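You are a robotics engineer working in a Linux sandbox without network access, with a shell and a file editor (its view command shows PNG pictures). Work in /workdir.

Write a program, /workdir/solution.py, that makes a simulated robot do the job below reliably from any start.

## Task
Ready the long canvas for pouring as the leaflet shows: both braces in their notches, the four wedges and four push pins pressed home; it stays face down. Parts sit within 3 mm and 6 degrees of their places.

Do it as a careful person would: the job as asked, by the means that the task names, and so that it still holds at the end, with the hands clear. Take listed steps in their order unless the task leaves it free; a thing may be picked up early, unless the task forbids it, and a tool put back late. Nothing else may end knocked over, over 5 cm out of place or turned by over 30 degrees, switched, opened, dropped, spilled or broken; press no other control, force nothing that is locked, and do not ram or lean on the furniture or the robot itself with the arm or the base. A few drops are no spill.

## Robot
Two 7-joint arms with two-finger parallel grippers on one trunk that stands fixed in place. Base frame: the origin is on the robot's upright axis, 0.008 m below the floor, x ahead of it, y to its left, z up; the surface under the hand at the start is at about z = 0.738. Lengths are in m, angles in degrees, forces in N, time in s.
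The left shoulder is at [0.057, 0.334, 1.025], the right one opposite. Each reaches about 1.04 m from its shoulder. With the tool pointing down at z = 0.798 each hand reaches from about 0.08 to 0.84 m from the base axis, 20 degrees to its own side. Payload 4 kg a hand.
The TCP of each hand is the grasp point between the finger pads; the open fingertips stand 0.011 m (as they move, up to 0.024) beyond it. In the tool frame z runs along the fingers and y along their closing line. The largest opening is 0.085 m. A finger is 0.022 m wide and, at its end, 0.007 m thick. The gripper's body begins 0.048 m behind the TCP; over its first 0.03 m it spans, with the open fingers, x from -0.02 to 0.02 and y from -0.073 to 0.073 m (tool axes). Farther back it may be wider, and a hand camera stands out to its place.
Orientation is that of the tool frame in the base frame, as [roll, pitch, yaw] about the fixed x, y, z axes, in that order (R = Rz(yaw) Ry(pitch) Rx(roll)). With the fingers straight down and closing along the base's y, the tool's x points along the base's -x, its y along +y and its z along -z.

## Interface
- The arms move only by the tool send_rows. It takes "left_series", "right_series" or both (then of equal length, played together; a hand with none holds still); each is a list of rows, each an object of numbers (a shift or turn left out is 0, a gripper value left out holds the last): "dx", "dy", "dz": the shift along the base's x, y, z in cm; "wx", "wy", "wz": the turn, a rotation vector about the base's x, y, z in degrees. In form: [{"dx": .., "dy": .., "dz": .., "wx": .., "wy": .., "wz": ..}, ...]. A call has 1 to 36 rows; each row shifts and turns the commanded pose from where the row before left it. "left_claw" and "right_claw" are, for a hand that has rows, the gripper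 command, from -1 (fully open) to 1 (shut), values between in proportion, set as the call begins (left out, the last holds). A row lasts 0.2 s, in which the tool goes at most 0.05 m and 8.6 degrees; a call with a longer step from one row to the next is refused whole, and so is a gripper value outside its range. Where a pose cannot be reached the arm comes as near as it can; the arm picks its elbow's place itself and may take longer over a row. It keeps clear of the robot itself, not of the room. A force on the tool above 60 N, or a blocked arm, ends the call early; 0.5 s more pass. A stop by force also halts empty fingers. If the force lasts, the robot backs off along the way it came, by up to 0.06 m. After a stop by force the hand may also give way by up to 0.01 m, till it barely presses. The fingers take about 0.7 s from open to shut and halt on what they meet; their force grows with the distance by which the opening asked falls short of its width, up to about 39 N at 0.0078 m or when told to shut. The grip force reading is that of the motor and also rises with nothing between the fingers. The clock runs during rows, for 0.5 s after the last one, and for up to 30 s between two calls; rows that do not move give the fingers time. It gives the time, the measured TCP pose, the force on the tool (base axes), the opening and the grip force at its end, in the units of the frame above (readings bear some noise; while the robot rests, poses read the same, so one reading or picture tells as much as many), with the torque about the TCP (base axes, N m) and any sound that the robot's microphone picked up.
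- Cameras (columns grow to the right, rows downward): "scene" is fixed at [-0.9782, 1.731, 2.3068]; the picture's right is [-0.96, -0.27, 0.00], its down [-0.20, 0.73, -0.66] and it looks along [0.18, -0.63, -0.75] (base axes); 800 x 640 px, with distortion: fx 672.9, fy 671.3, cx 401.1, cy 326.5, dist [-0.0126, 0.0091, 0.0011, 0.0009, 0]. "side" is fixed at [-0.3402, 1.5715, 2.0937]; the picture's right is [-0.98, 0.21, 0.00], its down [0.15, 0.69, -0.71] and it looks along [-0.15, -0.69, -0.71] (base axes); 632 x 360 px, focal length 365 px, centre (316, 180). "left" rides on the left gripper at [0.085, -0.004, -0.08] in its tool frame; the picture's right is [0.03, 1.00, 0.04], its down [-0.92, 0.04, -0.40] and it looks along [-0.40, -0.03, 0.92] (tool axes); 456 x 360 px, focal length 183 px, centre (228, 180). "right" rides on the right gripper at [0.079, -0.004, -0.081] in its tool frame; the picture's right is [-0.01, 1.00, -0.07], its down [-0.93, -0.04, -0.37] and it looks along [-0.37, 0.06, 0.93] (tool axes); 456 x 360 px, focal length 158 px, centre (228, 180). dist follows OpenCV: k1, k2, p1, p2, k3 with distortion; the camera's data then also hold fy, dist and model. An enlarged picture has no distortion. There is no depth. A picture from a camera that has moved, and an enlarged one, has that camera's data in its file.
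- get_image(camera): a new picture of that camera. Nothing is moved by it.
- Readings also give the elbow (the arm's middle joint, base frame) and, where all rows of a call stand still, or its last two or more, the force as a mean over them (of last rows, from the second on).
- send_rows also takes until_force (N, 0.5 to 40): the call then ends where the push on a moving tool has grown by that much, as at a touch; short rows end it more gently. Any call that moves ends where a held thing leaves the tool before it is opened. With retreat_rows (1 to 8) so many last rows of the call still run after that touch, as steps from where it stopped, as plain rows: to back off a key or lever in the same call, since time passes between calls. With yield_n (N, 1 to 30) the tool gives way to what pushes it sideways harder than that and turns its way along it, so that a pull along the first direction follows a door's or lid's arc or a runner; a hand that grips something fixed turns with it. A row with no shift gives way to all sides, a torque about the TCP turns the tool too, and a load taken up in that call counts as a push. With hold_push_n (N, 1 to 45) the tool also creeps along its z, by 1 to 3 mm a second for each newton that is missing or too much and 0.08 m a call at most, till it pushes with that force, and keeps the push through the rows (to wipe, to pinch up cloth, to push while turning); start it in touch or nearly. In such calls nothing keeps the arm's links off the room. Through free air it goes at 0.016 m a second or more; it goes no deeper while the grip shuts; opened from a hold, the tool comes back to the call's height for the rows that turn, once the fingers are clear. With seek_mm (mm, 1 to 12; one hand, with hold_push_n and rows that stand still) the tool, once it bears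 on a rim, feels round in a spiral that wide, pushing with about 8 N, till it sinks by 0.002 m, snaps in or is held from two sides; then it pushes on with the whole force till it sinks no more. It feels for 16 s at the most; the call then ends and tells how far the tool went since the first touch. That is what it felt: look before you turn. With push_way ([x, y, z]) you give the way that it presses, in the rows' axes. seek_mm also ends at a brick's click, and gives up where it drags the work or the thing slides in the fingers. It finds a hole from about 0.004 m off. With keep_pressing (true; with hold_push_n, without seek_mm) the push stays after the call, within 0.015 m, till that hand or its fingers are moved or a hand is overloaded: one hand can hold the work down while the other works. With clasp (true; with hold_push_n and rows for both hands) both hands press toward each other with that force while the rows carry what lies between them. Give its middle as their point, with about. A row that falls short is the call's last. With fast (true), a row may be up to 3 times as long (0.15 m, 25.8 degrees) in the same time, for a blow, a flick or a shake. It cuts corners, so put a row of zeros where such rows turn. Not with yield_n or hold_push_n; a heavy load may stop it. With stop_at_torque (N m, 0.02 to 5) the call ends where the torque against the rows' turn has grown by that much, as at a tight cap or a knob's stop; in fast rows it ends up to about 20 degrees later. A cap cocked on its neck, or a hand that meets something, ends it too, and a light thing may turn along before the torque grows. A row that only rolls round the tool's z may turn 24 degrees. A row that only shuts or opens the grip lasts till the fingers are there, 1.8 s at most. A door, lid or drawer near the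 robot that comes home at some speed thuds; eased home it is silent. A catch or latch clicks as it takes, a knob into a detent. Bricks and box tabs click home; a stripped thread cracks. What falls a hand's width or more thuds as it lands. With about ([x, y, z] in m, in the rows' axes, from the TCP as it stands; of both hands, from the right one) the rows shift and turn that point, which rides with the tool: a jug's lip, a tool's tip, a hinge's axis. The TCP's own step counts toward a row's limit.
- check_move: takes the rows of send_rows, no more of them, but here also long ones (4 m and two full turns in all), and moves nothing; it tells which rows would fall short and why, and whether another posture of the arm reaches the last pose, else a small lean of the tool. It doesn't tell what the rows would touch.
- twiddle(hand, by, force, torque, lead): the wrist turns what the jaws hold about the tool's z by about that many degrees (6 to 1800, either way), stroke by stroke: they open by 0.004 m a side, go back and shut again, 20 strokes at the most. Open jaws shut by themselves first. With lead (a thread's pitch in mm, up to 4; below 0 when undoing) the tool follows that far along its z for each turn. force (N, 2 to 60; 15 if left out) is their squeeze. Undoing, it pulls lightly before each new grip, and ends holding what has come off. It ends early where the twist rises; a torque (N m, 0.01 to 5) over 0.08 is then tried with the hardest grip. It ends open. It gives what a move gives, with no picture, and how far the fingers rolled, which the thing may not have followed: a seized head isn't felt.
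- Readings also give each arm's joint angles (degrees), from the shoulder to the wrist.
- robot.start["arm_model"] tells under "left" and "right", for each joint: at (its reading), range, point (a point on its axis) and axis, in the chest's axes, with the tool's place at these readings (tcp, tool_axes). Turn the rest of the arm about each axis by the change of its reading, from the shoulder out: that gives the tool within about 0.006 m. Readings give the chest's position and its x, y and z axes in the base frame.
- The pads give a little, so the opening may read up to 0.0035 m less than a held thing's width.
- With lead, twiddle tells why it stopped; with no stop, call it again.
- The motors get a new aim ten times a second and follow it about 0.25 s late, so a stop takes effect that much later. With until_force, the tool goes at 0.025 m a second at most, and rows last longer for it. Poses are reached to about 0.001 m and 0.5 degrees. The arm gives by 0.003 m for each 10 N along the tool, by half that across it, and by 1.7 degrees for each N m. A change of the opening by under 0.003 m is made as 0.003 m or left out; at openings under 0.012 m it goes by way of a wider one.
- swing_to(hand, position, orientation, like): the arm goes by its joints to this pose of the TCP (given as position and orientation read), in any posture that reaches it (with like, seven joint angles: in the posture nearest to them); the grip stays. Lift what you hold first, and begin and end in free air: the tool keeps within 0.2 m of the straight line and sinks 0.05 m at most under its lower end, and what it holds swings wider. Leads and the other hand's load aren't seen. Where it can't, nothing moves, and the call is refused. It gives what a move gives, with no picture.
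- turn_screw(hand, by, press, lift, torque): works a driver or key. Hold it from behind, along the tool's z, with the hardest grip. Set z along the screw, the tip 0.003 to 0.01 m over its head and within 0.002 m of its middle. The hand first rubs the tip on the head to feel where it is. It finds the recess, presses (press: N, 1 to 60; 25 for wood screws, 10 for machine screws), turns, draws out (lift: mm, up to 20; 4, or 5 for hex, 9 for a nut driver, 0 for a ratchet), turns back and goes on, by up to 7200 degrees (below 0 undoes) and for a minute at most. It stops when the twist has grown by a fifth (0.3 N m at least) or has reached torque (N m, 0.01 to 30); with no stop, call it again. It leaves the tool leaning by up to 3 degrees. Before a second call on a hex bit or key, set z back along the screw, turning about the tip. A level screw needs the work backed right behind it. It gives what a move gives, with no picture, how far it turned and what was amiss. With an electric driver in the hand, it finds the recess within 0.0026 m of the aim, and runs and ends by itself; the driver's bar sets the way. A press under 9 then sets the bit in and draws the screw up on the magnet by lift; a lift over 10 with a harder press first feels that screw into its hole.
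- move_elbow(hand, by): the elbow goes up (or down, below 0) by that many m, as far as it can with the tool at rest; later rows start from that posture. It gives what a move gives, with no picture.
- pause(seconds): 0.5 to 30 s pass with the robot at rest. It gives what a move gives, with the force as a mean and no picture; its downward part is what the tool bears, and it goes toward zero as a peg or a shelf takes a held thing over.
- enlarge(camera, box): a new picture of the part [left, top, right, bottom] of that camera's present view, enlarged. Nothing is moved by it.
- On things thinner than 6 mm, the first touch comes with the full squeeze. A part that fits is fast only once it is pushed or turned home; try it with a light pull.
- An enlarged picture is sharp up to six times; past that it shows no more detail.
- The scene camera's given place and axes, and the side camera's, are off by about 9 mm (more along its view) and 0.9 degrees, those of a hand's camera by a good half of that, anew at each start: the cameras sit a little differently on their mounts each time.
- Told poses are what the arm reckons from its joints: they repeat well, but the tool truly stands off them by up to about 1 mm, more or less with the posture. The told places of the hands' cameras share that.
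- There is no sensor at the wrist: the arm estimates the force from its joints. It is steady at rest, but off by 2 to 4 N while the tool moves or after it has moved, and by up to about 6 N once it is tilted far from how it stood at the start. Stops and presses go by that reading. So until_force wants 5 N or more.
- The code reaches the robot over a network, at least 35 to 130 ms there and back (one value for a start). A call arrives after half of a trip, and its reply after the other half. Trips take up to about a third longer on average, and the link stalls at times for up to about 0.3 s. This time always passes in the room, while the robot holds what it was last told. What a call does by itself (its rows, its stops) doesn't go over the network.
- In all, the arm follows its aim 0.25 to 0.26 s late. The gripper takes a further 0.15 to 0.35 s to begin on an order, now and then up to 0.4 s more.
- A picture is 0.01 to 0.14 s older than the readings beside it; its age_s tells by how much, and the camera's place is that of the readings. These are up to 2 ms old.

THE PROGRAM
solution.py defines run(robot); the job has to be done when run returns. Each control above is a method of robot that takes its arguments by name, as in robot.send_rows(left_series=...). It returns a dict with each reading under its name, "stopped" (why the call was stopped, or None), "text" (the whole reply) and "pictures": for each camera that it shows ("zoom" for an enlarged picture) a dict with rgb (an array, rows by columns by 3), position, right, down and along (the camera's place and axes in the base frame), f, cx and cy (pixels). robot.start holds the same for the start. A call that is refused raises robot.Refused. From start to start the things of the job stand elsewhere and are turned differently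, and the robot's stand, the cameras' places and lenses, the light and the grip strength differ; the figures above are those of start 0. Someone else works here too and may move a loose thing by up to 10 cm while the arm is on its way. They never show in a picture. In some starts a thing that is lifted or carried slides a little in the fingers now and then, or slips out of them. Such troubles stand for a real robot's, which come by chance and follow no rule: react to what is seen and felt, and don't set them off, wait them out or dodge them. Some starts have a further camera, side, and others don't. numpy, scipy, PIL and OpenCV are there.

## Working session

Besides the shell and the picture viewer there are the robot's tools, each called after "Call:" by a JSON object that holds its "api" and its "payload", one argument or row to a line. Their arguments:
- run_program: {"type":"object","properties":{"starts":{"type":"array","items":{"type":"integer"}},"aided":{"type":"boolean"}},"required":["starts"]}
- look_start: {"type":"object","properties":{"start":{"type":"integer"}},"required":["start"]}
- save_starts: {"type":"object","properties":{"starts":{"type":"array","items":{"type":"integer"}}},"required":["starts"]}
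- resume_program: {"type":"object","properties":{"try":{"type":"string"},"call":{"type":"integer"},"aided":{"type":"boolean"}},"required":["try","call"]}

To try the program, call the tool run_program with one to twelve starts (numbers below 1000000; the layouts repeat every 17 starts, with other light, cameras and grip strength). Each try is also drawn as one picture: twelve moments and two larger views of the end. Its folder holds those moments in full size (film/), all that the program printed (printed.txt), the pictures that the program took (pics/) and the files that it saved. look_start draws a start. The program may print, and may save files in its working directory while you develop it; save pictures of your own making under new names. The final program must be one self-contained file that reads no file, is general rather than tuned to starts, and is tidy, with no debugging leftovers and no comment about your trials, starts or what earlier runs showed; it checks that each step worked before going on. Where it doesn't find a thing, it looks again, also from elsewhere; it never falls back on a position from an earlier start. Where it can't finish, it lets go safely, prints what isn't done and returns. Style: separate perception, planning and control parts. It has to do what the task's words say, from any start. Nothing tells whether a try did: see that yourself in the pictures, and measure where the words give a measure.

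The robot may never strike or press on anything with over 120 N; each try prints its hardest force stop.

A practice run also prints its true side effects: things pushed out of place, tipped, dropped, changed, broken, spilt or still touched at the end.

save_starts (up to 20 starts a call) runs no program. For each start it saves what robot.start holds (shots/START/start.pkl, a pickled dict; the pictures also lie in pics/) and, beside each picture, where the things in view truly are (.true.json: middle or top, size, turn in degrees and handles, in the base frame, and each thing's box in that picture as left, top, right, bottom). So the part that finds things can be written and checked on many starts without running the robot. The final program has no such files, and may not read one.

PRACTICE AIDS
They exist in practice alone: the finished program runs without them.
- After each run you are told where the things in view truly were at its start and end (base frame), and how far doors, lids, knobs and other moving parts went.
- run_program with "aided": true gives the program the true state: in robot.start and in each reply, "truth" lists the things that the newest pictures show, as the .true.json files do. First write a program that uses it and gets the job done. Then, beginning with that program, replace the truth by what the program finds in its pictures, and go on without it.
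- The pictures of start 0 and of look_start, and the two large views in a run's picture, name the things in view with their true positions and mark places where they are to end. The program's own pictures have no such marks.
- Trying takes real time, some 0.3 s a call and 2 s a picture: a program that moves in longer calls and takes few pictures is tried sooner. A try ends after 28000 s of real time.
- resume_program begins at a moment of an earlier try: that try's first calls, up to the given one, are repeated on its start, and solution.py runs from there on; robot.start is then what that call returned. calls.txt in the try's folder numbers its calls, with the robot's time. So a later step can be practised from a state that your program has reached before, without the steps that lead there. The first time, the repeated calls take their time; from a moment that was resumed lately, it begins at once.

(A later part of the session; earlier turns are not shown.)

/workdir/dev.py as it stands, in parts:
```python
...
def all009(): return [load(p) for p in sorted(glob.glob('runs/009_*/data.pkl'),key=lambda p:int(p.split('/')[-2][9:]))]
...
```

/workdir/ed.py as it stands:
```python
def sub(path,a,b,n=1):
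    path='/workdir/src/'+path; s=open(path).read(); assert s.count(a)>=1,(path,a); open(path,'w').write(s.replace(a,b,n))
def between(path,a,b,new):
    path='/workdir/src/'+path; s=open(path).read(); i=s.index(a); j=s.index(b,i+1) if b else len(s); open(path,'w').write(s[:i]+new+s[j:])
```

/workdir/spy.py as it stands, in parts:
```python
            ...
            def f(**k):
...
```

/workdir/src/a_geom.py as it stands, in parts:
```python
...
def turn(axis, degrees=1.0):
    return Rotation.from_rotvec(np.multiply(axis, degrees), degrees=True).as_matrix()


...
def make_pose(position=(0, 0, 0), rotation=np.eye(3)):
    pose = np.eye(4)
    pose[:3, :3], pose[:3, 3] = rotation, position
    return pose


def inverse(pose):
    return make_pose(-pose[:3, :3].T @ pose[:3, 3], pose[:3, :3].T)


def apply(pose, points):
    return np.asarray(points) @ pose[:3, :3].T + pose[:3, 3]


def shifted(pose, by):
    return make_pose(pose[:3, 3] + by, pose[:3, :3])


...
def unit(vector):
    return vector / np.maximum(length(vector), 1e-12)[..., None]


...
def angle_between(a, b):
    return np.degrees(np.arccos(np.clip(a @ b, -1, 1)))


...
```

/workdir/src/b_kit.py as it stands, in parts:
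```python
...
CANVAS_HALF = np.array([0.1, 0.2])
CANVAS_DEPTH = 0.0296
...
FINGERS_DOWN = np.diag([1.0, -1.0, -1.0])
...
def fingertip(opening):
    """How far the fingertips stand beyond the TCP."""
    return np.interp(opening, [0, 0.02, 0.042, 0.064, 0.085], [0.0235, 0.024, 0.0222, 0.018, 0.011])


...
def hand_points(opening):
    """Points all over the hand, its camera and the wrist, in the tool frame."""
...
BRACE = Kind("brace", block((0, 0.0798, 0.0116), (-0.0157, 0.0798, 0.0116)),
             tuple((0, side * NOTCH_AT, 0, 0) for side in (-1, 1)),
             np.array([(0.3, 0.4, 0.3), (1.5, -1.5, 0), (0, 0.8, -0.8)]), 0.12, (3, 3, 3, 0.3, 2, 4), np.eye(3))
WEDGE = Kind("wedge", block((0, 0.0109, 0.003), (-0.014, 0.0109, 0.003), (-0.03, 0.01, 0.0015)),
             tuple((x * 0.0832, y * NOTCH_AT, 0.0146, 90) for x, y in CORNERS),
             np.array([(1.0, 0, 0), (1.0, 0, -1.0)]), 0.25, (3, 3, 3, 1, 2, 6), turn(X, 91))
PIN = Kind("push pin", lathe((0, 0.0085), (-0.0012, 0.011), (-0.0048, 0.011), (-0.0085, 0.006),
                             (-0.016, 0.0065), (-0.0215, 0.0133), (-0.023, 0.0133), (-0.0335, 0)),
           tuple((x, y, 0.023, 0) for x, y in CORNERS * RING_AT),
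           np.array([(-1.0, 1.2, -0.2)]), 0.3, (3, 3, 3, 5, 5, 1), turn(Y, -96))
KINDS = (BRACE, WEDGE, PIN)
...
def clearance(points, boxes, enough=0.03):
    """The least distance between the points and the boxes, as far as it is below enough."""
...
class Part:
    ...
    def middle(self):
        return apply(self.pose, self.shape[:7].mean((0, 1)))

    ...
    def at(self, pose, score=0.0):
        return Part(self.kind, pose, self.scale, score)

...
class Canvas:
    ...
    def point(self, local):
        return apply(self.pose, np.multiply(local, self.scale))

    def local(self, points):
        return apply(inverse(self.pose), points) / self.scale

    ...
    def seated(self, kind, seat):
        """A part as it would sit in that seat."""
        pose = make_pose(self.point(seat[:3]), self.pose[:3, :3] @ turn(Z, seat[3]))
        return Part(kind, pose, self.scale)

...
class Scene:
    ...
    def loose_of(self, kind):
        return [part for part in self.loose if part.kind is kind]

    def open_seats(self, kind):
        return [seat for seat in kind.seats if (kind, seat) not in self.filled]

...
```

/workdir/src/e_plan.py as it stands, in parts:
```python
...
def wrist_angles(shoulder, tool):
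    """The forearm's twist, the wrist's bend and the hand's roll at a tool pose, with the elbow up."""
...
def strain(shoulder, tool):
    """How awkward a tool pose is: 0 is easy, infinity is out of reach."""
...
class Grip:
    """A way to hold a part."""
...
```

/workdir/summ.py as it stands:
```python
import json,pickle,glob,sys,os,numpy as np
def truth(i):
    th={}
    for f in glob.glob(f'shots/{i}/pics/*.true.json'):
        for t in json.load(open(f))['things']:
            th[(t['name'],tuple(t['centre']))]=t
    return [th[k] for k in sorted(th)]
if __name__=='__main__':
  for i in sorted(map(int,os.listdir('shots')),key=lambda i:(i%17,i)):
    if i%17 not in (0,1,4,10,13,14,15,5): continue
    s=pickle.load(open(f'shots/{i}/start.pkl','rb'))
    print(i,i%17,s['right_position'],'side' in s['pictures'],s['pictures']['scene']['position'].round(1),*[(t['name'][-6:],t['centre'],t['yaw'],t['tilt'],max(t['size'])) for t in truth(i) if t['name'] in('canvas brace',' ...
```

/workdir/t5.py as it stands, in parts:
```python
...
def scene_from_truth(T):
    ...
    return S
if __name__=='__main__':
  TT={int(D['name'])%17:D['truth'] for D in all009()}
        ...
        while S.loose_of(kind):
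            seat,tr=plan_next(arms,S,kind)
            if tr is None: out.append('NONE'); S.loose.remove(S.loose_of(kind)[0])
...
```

```bash
cd /workdir && cat > e3.py <<'EOF'
from ed import *
between('e_plan.py','@functools.cache\ndef grips','def fingertips_on','''@functools.cache
def seating_grips(kind, scale):
    """The grips with which a kind of part can be put into its seat."""
    def grip(yaw, lean, offset, depth, width, room, cost):
        rotation = turn(Z, yaw) @ turn(Y, -lean) @ FINGERS_DOWN
        tips = turn(Z, yaw) @ (offset, 0, -depth * scale)
        pose = make_pose(tips - fingertip(width) * rotation[:, 2], rotation)
        return Grip(pose, width * scale, width * scale + 2 * room, cost + (lean / 15) ** 2 / 2)

    found = []
    for lean in range(-30, 31, 10):
        corner = 0.011 * np.sin(np.radians(abs(lean)))
        if kind is BRACE:
            found += [grip(0, lean, offset, depth - corner, 0.0235, room, abs(offset) / 0.03 + shallow + tight)
                      for offset in np.arange(-3, 4) * 0.015
                      for depth, shallow in ((0.0125, 0), (0.008, 1.5))
                      for room, tight in ((0.009, 0), (0.0035, 0.8))]
        elif kind is WEDGE:
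            found += [grip(0, lean, 0, 0.0105 - corner / 2, 0.0061, 0.007, 0),
                      grip(90, lean, 0, 0.0105 - corner, 0.0217, 0.006, 2)]
        else:
            found += [grip(0, lean, 0, 0.014 - corner / 2, 0.0221, 0.007, 0)]
    if kind is WEDGE:  # with a corner of the pads only, for one that lies flat
        found += [grip(90, 30, 0.008, 0.0105, 0.0217, 0.006, 0)]
    return found


def top_grips(part):
    """Grips from above on a part, however it lies."""
    own = part.at(np.eye(4))
    points, down = own.points - own.middle, -part.pose[2, :3]
    offsets = (0, -0.03, 0.03) if part.kind is BRACE else (-0.005, 0.005)
    found = []
    for closing in np.r_[np.eye(3), -np.eye(3)]:
        if abs(closing @ down) > 0.7 or np.ptp(points @ closing) > 0.04:
            continue
        inward = unit(down - (down @ closing) * closing)
        axes = np.c_[np.cross(closing, inward), closing, inward]
        for offset, lean, room, sparing in itertools.product(offsets, (0, -15, 15), (0.007, 0.003), (0, 0.005)):
            near = (points @ axes)[np.abs(points @ axes[:, 0] - offset) < 0.011]
            depth = min(near[:, 2].max() - 0.0015, near[:, 2].min() + 0.019) - sparing
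            if depth > min(0, near[:, 2].min() + 0.008):
                width = np.ptp(near[near[:, 2] < depth, 1])
                rotation = axes @ turn(Y, lean)
                tips = (offset, (near[:, 1].min() + near[:, 1].max()) / 2, depth - 0.003 * bool(lean))
                pose = make_pose(own.middle + axes @ tips - fingertip(width) * rotation[:, 2], rotation)
                cost = 3 * abs(closing @ down) + abs(closing[2]) + bool(lean) + (0.007 - room + sparing) / 0.005
                found.append(Grip(pose, width, np.ptp(near[:, 1]) + 2 * room, cost))
    return found


def twins(part):
    """The poses that leave the part looking the same."""
    return [part.pose @ make_pose(rotation=turn(Z, yaw))
            for yaw in range(0, 360, 30 if part.kind is PIN else 180)]


def way_out(tool):
    """The steepest direction in which the open fingers can leave a part."""
    return unit(Z - tool[2, 1] * tool[:3, 1])


def best_hold(shoulder, poses, grip, obstacles):
    """The cost and the tool pose of the easiest way to have that grip on a part at one of the poses."""
    best = np.inf, None
    for tool in (pose @ grip.pose for pose in poses):
        if tool[2, 2] < -0.35:
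            cost = (max(strain(shoulder, tool), strain(shoulder, shifted(tool, 0.07 * Z)))
                    + abs(wrist_angles(shoulder, tool)[2]) / 300 + 2 * abs(tool[2, 1]))
            if cost < best[0]:
                room = clearance(apply(tool, hand_points(round(grip.opening, 3))), obstacles, 0.003)
                cost += (0.003 - room) / 0.001
                if room > 0.0005 and cost < best[0]:
                    best = cost, tool
    return best


@dataclass
class Transfer:
    """One arm takes a part, with the tool at a pose, and brings it to its goal."""
    cost: float
    arm: object
    part: Part
    grip: Grip
    take: np.ndarray
    goal: Part


def plan_transfer(arms, part, goal, obstacles, grips=None, limit=10):
    """The easiest transfer, or None. Of the arms, the first is preferred."""
    best, short = None, 0.003 * Z  # the last bit of the way is felt, and the hand may stop short of it
    starts, ends = twins(part), [shifted(pose, short) for pose in twins(goal)]
    grips = seating_grips(part.kind, part.scale) if grips is None else grips
    for grip, (rank, arm) in itertools.product(sorted(grips, key=lambda grip: grip.cost), enumerate(arms)):
        cost = grip.cost + 1.5 * rank
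        if cost < limit:
            taking, take = best_hold(arm.shoulder, starts, grip, obstacles)
            if cost + taking < limit:
                putting, put = best_hold(arm.shoulder, ends, grip, obstacles)
                if cost + taking + putting < limit:
                    limit = cost + taking + putting
                    best = Transfer(limit, arm, part, grip, take,
                                    goal.at(shifted(put, -short) @ inverse(grip.pose)))
    return best


def plan_next(arms, scene, kind):
    """Shares the loose parts out among the open seats; returns the easiest pair and its transfer."""
    parts, seats = scene.loose_of(kind), scene.open_seats(kind)
    transfers = {(part, seat): plan_transfer(arms, part, scene.canvas.seated(kind, seat), scene.obstacles(part))
                 for part in parts for seat in seats}
    costs = {pair: transfer.cost if transfer else 20 for pair, transfer in transfers.items()}
    pairs = min((list(zip(parts, order)) for order in itertools.permutations(seats)),
                key=lambda pairs: sum(map(costs.get, pairs)))
    part, seat = min(pairs, key=costs.get)
    return part, seat, transfers[part, seat]


def on_board(part, rotation, spot, canvas):
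    """The part with that rotation, touching the board at a spot of the canvas frame."""
    turned = part.at(make_pose(rotation=rotation))
    foot = np.r_[turned.middle[:2], turned.points[:, 2].min()]
    return part.at(shifted(turned.pose, canvas.point((*spot, -CANVAS_DEPTH)) - foot))


def plan_relay(arms, scene, part, goal):
    """A transfer that lays the part on the open board so that it can go to its goal from there, or None.

    A part that stands on the wrong face is put down tipped, and topples onto the right one.
    """
    obstacles, rotation, grips = scene.obstacles(part), part.pose[:3, :3], top_grips(part)
    up = rotation @ part.kind.lying[2]
    askew = turn(unit(np.cross(Z, up)) @ rotation, max(0, angle_between(Z, up) - 48))
    rests = []
    for x, y, yaw in itertools.product((-0.14, -0.04, 0.06), (-0.275, -0.1, 0.1, 0.275), range(0, 360, 30)):
        rest = on_board(part, scene.canvas.pose[:3, :3] @ turn(Z, yaw) @ part.kind.lying, (x, y), scene.canvas)
        if np.any(np.abs((x, y)) > CANVAS_HALF) and clearance(rest.points + 0.013 * Z, obstacles) > 0.012:
            onward = plan_transfer(arms, rest, goal, obstacles, limit=min([9] + [cost for cost, _ in rests]) + 1)
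            if onward:
                rests.append((onward.cost, on_board(part, rest.pose[:3, :3] @ askew, (x, y), scene.canvas)))
    relays = [(cost, plan_transfer(arms, part, rest, obstacles, grips))
              for cost, rest in sorted(rests, key=lambda rest: rest[0])[:12]]
    relays = [(cost + relay.cost, relay) for cost, relay in relays if relay]
    return min(relays, key=lambda relay: relay[0])[1] if relays else None


''')
EOF
python3 e3.py; sed -i 's/seat,tr=plan_next/_,seat,tr=plan_next/' t5.py; cat > t7.py <<'EOF'
from t5 import *
from multiprocessing import Pool
TT={int(D['name'])%17:D['truth'] for D in all009()}
def one(i):
    out=[];t0=time.time()
    for kind in (WEDGE,PIN):
        S=scene_from_truth(TT.get(i) or truth(i))
        for k in KINDS[:KINDS.index(kind)]:
            S.loose=[p for p in S.loose if p.kind is not k]; S.filled+=[(k,s) for s in k.seats]
        p=S.loose_of(kind)[0]; p.pose=on_board(p,turn(Z,40)@kind.lying,(0,0),S.canvas).pose; p.pose[2,3]+=.0015
        for seat in kind.seats:
            g=S.canvas.seated(kind,seat); r=plan_relay(arms,S,p,g)
            if r is None: out.append('NONE'); continue
            o=plan_transfer(arms,r.goal,g,S.obstacles(p))
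            out.append('%s%.0f>%s%.1f(%.2f,%.2f)'%(r.arm.side,r.cost,o.arm.side,o.cost,*S.canvas.local(r.goal.middle)[:2]))
        out.append('|')
    return ' '.join([str(i),*out,'%.0fs'%(time.time()-t0)]).replace('0.','.')
if __name__=='__main__':
    for s in Pool(2).imap(one,range(17)): print(s,flush=True)
EOF
timeout 570 python3 t7.py
```

```text
0 NONE NONE NONE NONE | R0>R3.7(-.14,.28) R0>R3.4(-.14,.28) R0>R2.8(-.14,.28) R0>R3.0(-.14,.28) | 4s
1 NONE NONE NONE NONE | R0>R3.8(-.14,.10) R0>R3.1(-.14,.10) R0>R2.7(-.14,.10) R0>R3.3(-.14,.10) | 7s
2 NONE NONE NONE NONE | R0>R3.8(-.14,.28) R0>R3.5(-.14,.28) R0>R3.0(-.14,.28) R0>R3.2(-.14,.28) | 4s
3 NONE NONE NONE NONE | R0>R3.7(-.14,.28) R0>R3.3(-.14,.10) R0>R3.0(-.14,.10) R0>R3.4(-.14,.10) | 5s
4 NONE NONE NONE NONE | R0>R4.4(-.14,.27) R0>R4.2(-.14,.27) R0>R3.6(-.14,.27) R0>R3.8(-.14,.27) | 3s
5 NONE NONE NONE NONE | R0>R4.4(-.14,.10) R0>R3.6(-.14,.10) R0>R3.3(-.14,.10) R0>R3.9(-.14,.10) | 6s
6 NONE NONE NONE NONE | R0>R3.6(-.14,.10) R0>R3.1(-.14,.10) R0>R2.6(-.14,.10) R0>R3.0(-.14,.10) | 4s
7 NONE NONE NONE NONE | R0>R4.0(-.14,.28) R0>R3.8(-.14,.28) R0>R3.2(-.14,.28) R0>R3.4(-.14,.28) | 4s
8 NONE NONE NONE NONE | R0>R4.3(-.14,.28) R0>R4.1(-.14,.28) R0>R3.6(-.14,.28) R0>R3.8(-.14,.28) | 4s
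9 NONE NONE NONE NONE | R0>R4.2(-.14,.28) R0>R3.7(-.14,.10) R0>R3.4(-.14,.10) R0>R3.8(-.14,.10) | 4s
10 NONE NONE NONE NONE | R0>R3.6(-.14,-.28) R0>R3.6(-.14,-.28) R0>R3.2(-.14,-.28) R0>R3.2(-.14,-.28) | 3s
11 NONE NONE NONE NONE | R0>R4.0(-.14,.28) R0>R3.8(-.14,.28) R0>R3.4(-.14,.28) R0>R3.4(-.14,.28) | 4s
12 NONE NONE NONE NONE | R0>R4.4(-.14,.27) R0>R4.0(-.14,.27) R0>R3.6(-.14,.27) R0>R3.9(-.14,.27) | 4s
13 NONE NONE NONE NONE | R0>R3.8(-.14,.28) R0>R3.7(-.14,.28) R0>R3.2(-.14,.28) R0>R3.3(-.14,.28) | 3s
14 NONE NONE NONE NONE | R0>R3.9(-.14,.28) R0>R3.6(-.14,.28) R0>R3.2(-.14,.28) R0>R3.4(-.14,.28) | 4s
15 NONE NONE NONE NONE | R0>R3.5(-.14,.28) R0>R3.1(-.14,.28) R0>R2.9(-.14,.28) R0>R3.0(-.14,.28) | 4s
16 NONE NONE NONE NONE | R0>R3.8(-.14,.28) R0>R3.6(-.14,.28) R0>R3.1(-.14,.28) R0>R3.2(-.14,.28) | 4s
```

```bash
cd /workdir && cat > t8.py <<'EOF'
from t5 import *
S=scene_from_truth(truth(4)); S.loose=[]; S.filled=[(BRACE,s) for s in BRACE.seats]
def grip(yaw, lean, offset, depth, width=.0217):
    rotation = turn(Z, yaw) @ turn(Y, -lean) @ FINGERS_DOWN
    tips = turn(Z, yaw) @ (offset, 0, -depth * S.canvas.scale)
    return make_pose(tips - fingertip(width) * rotation[:, 2], rotation)
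w=on_board(Part(WEDGE,np.eye(4),S.canvas.scale),S.canvas.pose[:3,:3]@turn(Z,0)@WEDGE.lying,(-.14,.275),S.canvas)
for lean in (30,-30,25,-25):
  for off in (.008,.007,-.007,-.008):
    g=grip(90,lean,off,.0105)
    T=min((p@g for p in twins(w)),key=lambda T:T[2,2])
    s=S.canvas.seated(WEDGE,WEDGE.seats[0])
    print(lean,off,'cam up',T[2,0].round(2),'take',round(clearance(apply(T,hand_points(.034)),S.obstacles())*1e3,1),'put',[round(clearance(apply(p@g,hand_points(.034)),S.obstacles())*1e3,1) for p in twins(s)])
g=grip(90,-30,.008,.0105)
for i in range(17):
    S=scene_from_truth(truth(i))
    print(i,[ '%.1f'%min(strain(a.shoulder,p@g) for p in twins(S.canvas.seated(WEDGE,s))) for s in WEDGE.seats for a in arms], [ '%.1f'%min(strain(a.shoulder,p@grip(90,30,.008,.0105)) for p in twins(S.canvas.seated(WEDGE,s))) for s in WEDGE.seats for a in arms])
EOF
python3 t8.py | tr -d "',"
```

```text
30 0.008 cam up -0.87 take -27.2 put [-0.7 -0.7]
30 0.007 cam up -0.87 take -26.2 put [-0.7 -0.7]
30 -0.007 cam up -0.87 take -12.2 put [-0.2 1.1]
30 -0.008 cam up -0.87 take -11.2 put [0.8 2.0]
-30 0.008 cam up 0.87 take -0.2 put [2.0 0.8]
-30 0.007 cam up 0.87 take -1.2 put [1.1 -0.2]
-30 -0.007 cam up 0.87 take -10.2 put [-0.7 -0.7]
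-30 -0.008 cam up 0.87 take -11.1 put [-0.7 -0.7]
25 0.008 cam up -0.91 take -39.2 put [0.2 0.2]
25 0.007 cam up -0.91 take -38.2 put [0.2 0.2]
25 -0.007 cam up -0.91 take -24.2 put [0.2 1.5]
25 -0.008 cam up -0.91 take -23.2 put [1.2 2.5]
-25 0.008 cam up 0.91 take -3.7 put [2.5 1.2]
-25 0.007 cam up 0.91 take -3.7 put [1.5 0.2]
-25 -0.007 cam up 0.91 take -12.9 put [0.2 0.2]
-25 -0.008 cam up 0.91 take -13.9 put [0.2 0.2]
0 [0.0 0.0 0.0 0.0 inf 0.0 inf 0.9] [inf 0.0 inf 0.1 inf 0.0 inf 0.9]
1 [0.0 0.0 0.0 0.5 0.5 0.1 0.1 0.2] [inf 0.0 1.0 0.7 0.5 0.0 inf 0.0]
2 [0.0 0.0 0.0 0.0 inf 0.0 1.4 0.4] [inf 0.0 inf 0.1 inf 0.0 inf 0.5]
3 [0.0 0.0 0.0 0.0 0.3 0.0 inf 0.1] [inf 0.0 1.3 0.4 0.3 0.0 inf 0.0]
4 [0.0 inf 0.0 0.0 inf 1.0 inf inf] [inf inf inf 0.0 inf 0.9 inf inf]
5 [0.0 0.0 0.0 0.5 0.3 0.2 0.2 0.3] [inf 0.0 1.0 0.6 0.3 0.0 inf 0.0]
6 [0.0 0.0 0.0 0.0 1.1 0.2 inf 1.1] [inf 0.0 inf 0.0 1.0 0.0 inf 1.0]
7 [0.0 0.1 0.0 0.0 inf 0.2 inf inf] [inf 0.2 inf 0.0 inf 0.0 inf inf]
8 [0.0 0.3 0.0 0.0 0.9 0.1 0.4 inf] [inf 0.4 inf 0.0 inf 0.0 inf inf]
9 [0.0 0.0 0.0 0.0 0.7 0.1 inf 0.2] [inf 0.0 1.7 0.1 0.6 0.0 inf 0.0]
10 [0.2 inf 0.0 0.0 inf 0.3 inf inf] [inf inf inf 0.0 inf 0.4 inf inf]
11 [0.0 0.0 0.0 0.0 inf 0.0 inf inf] [inf 0.0 inf 0.0 inf 0.0 inf inf]
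12 [0.0 0.0 0.0 0.0 0.0 0.0 0.0 0.9] [inf 0.0 inf 0.0 inf 0.0 inf 0.9]Traceback (most recent call last):
  File "/workdir/t8.py", line 16, in <module>
    S=scene_from_truth(truth(i))
  File "/workdir/t5.py", line 6, in scene_from_truth
    c=[t for t in T if 'blank' in t['name']][0]; sc=c['size'][0]/.4
      ~~~~~~~~~~~~~~~~~~~~~~~~~~~~~~~~~~~~~~^^^
IndexError: list index out of range
```

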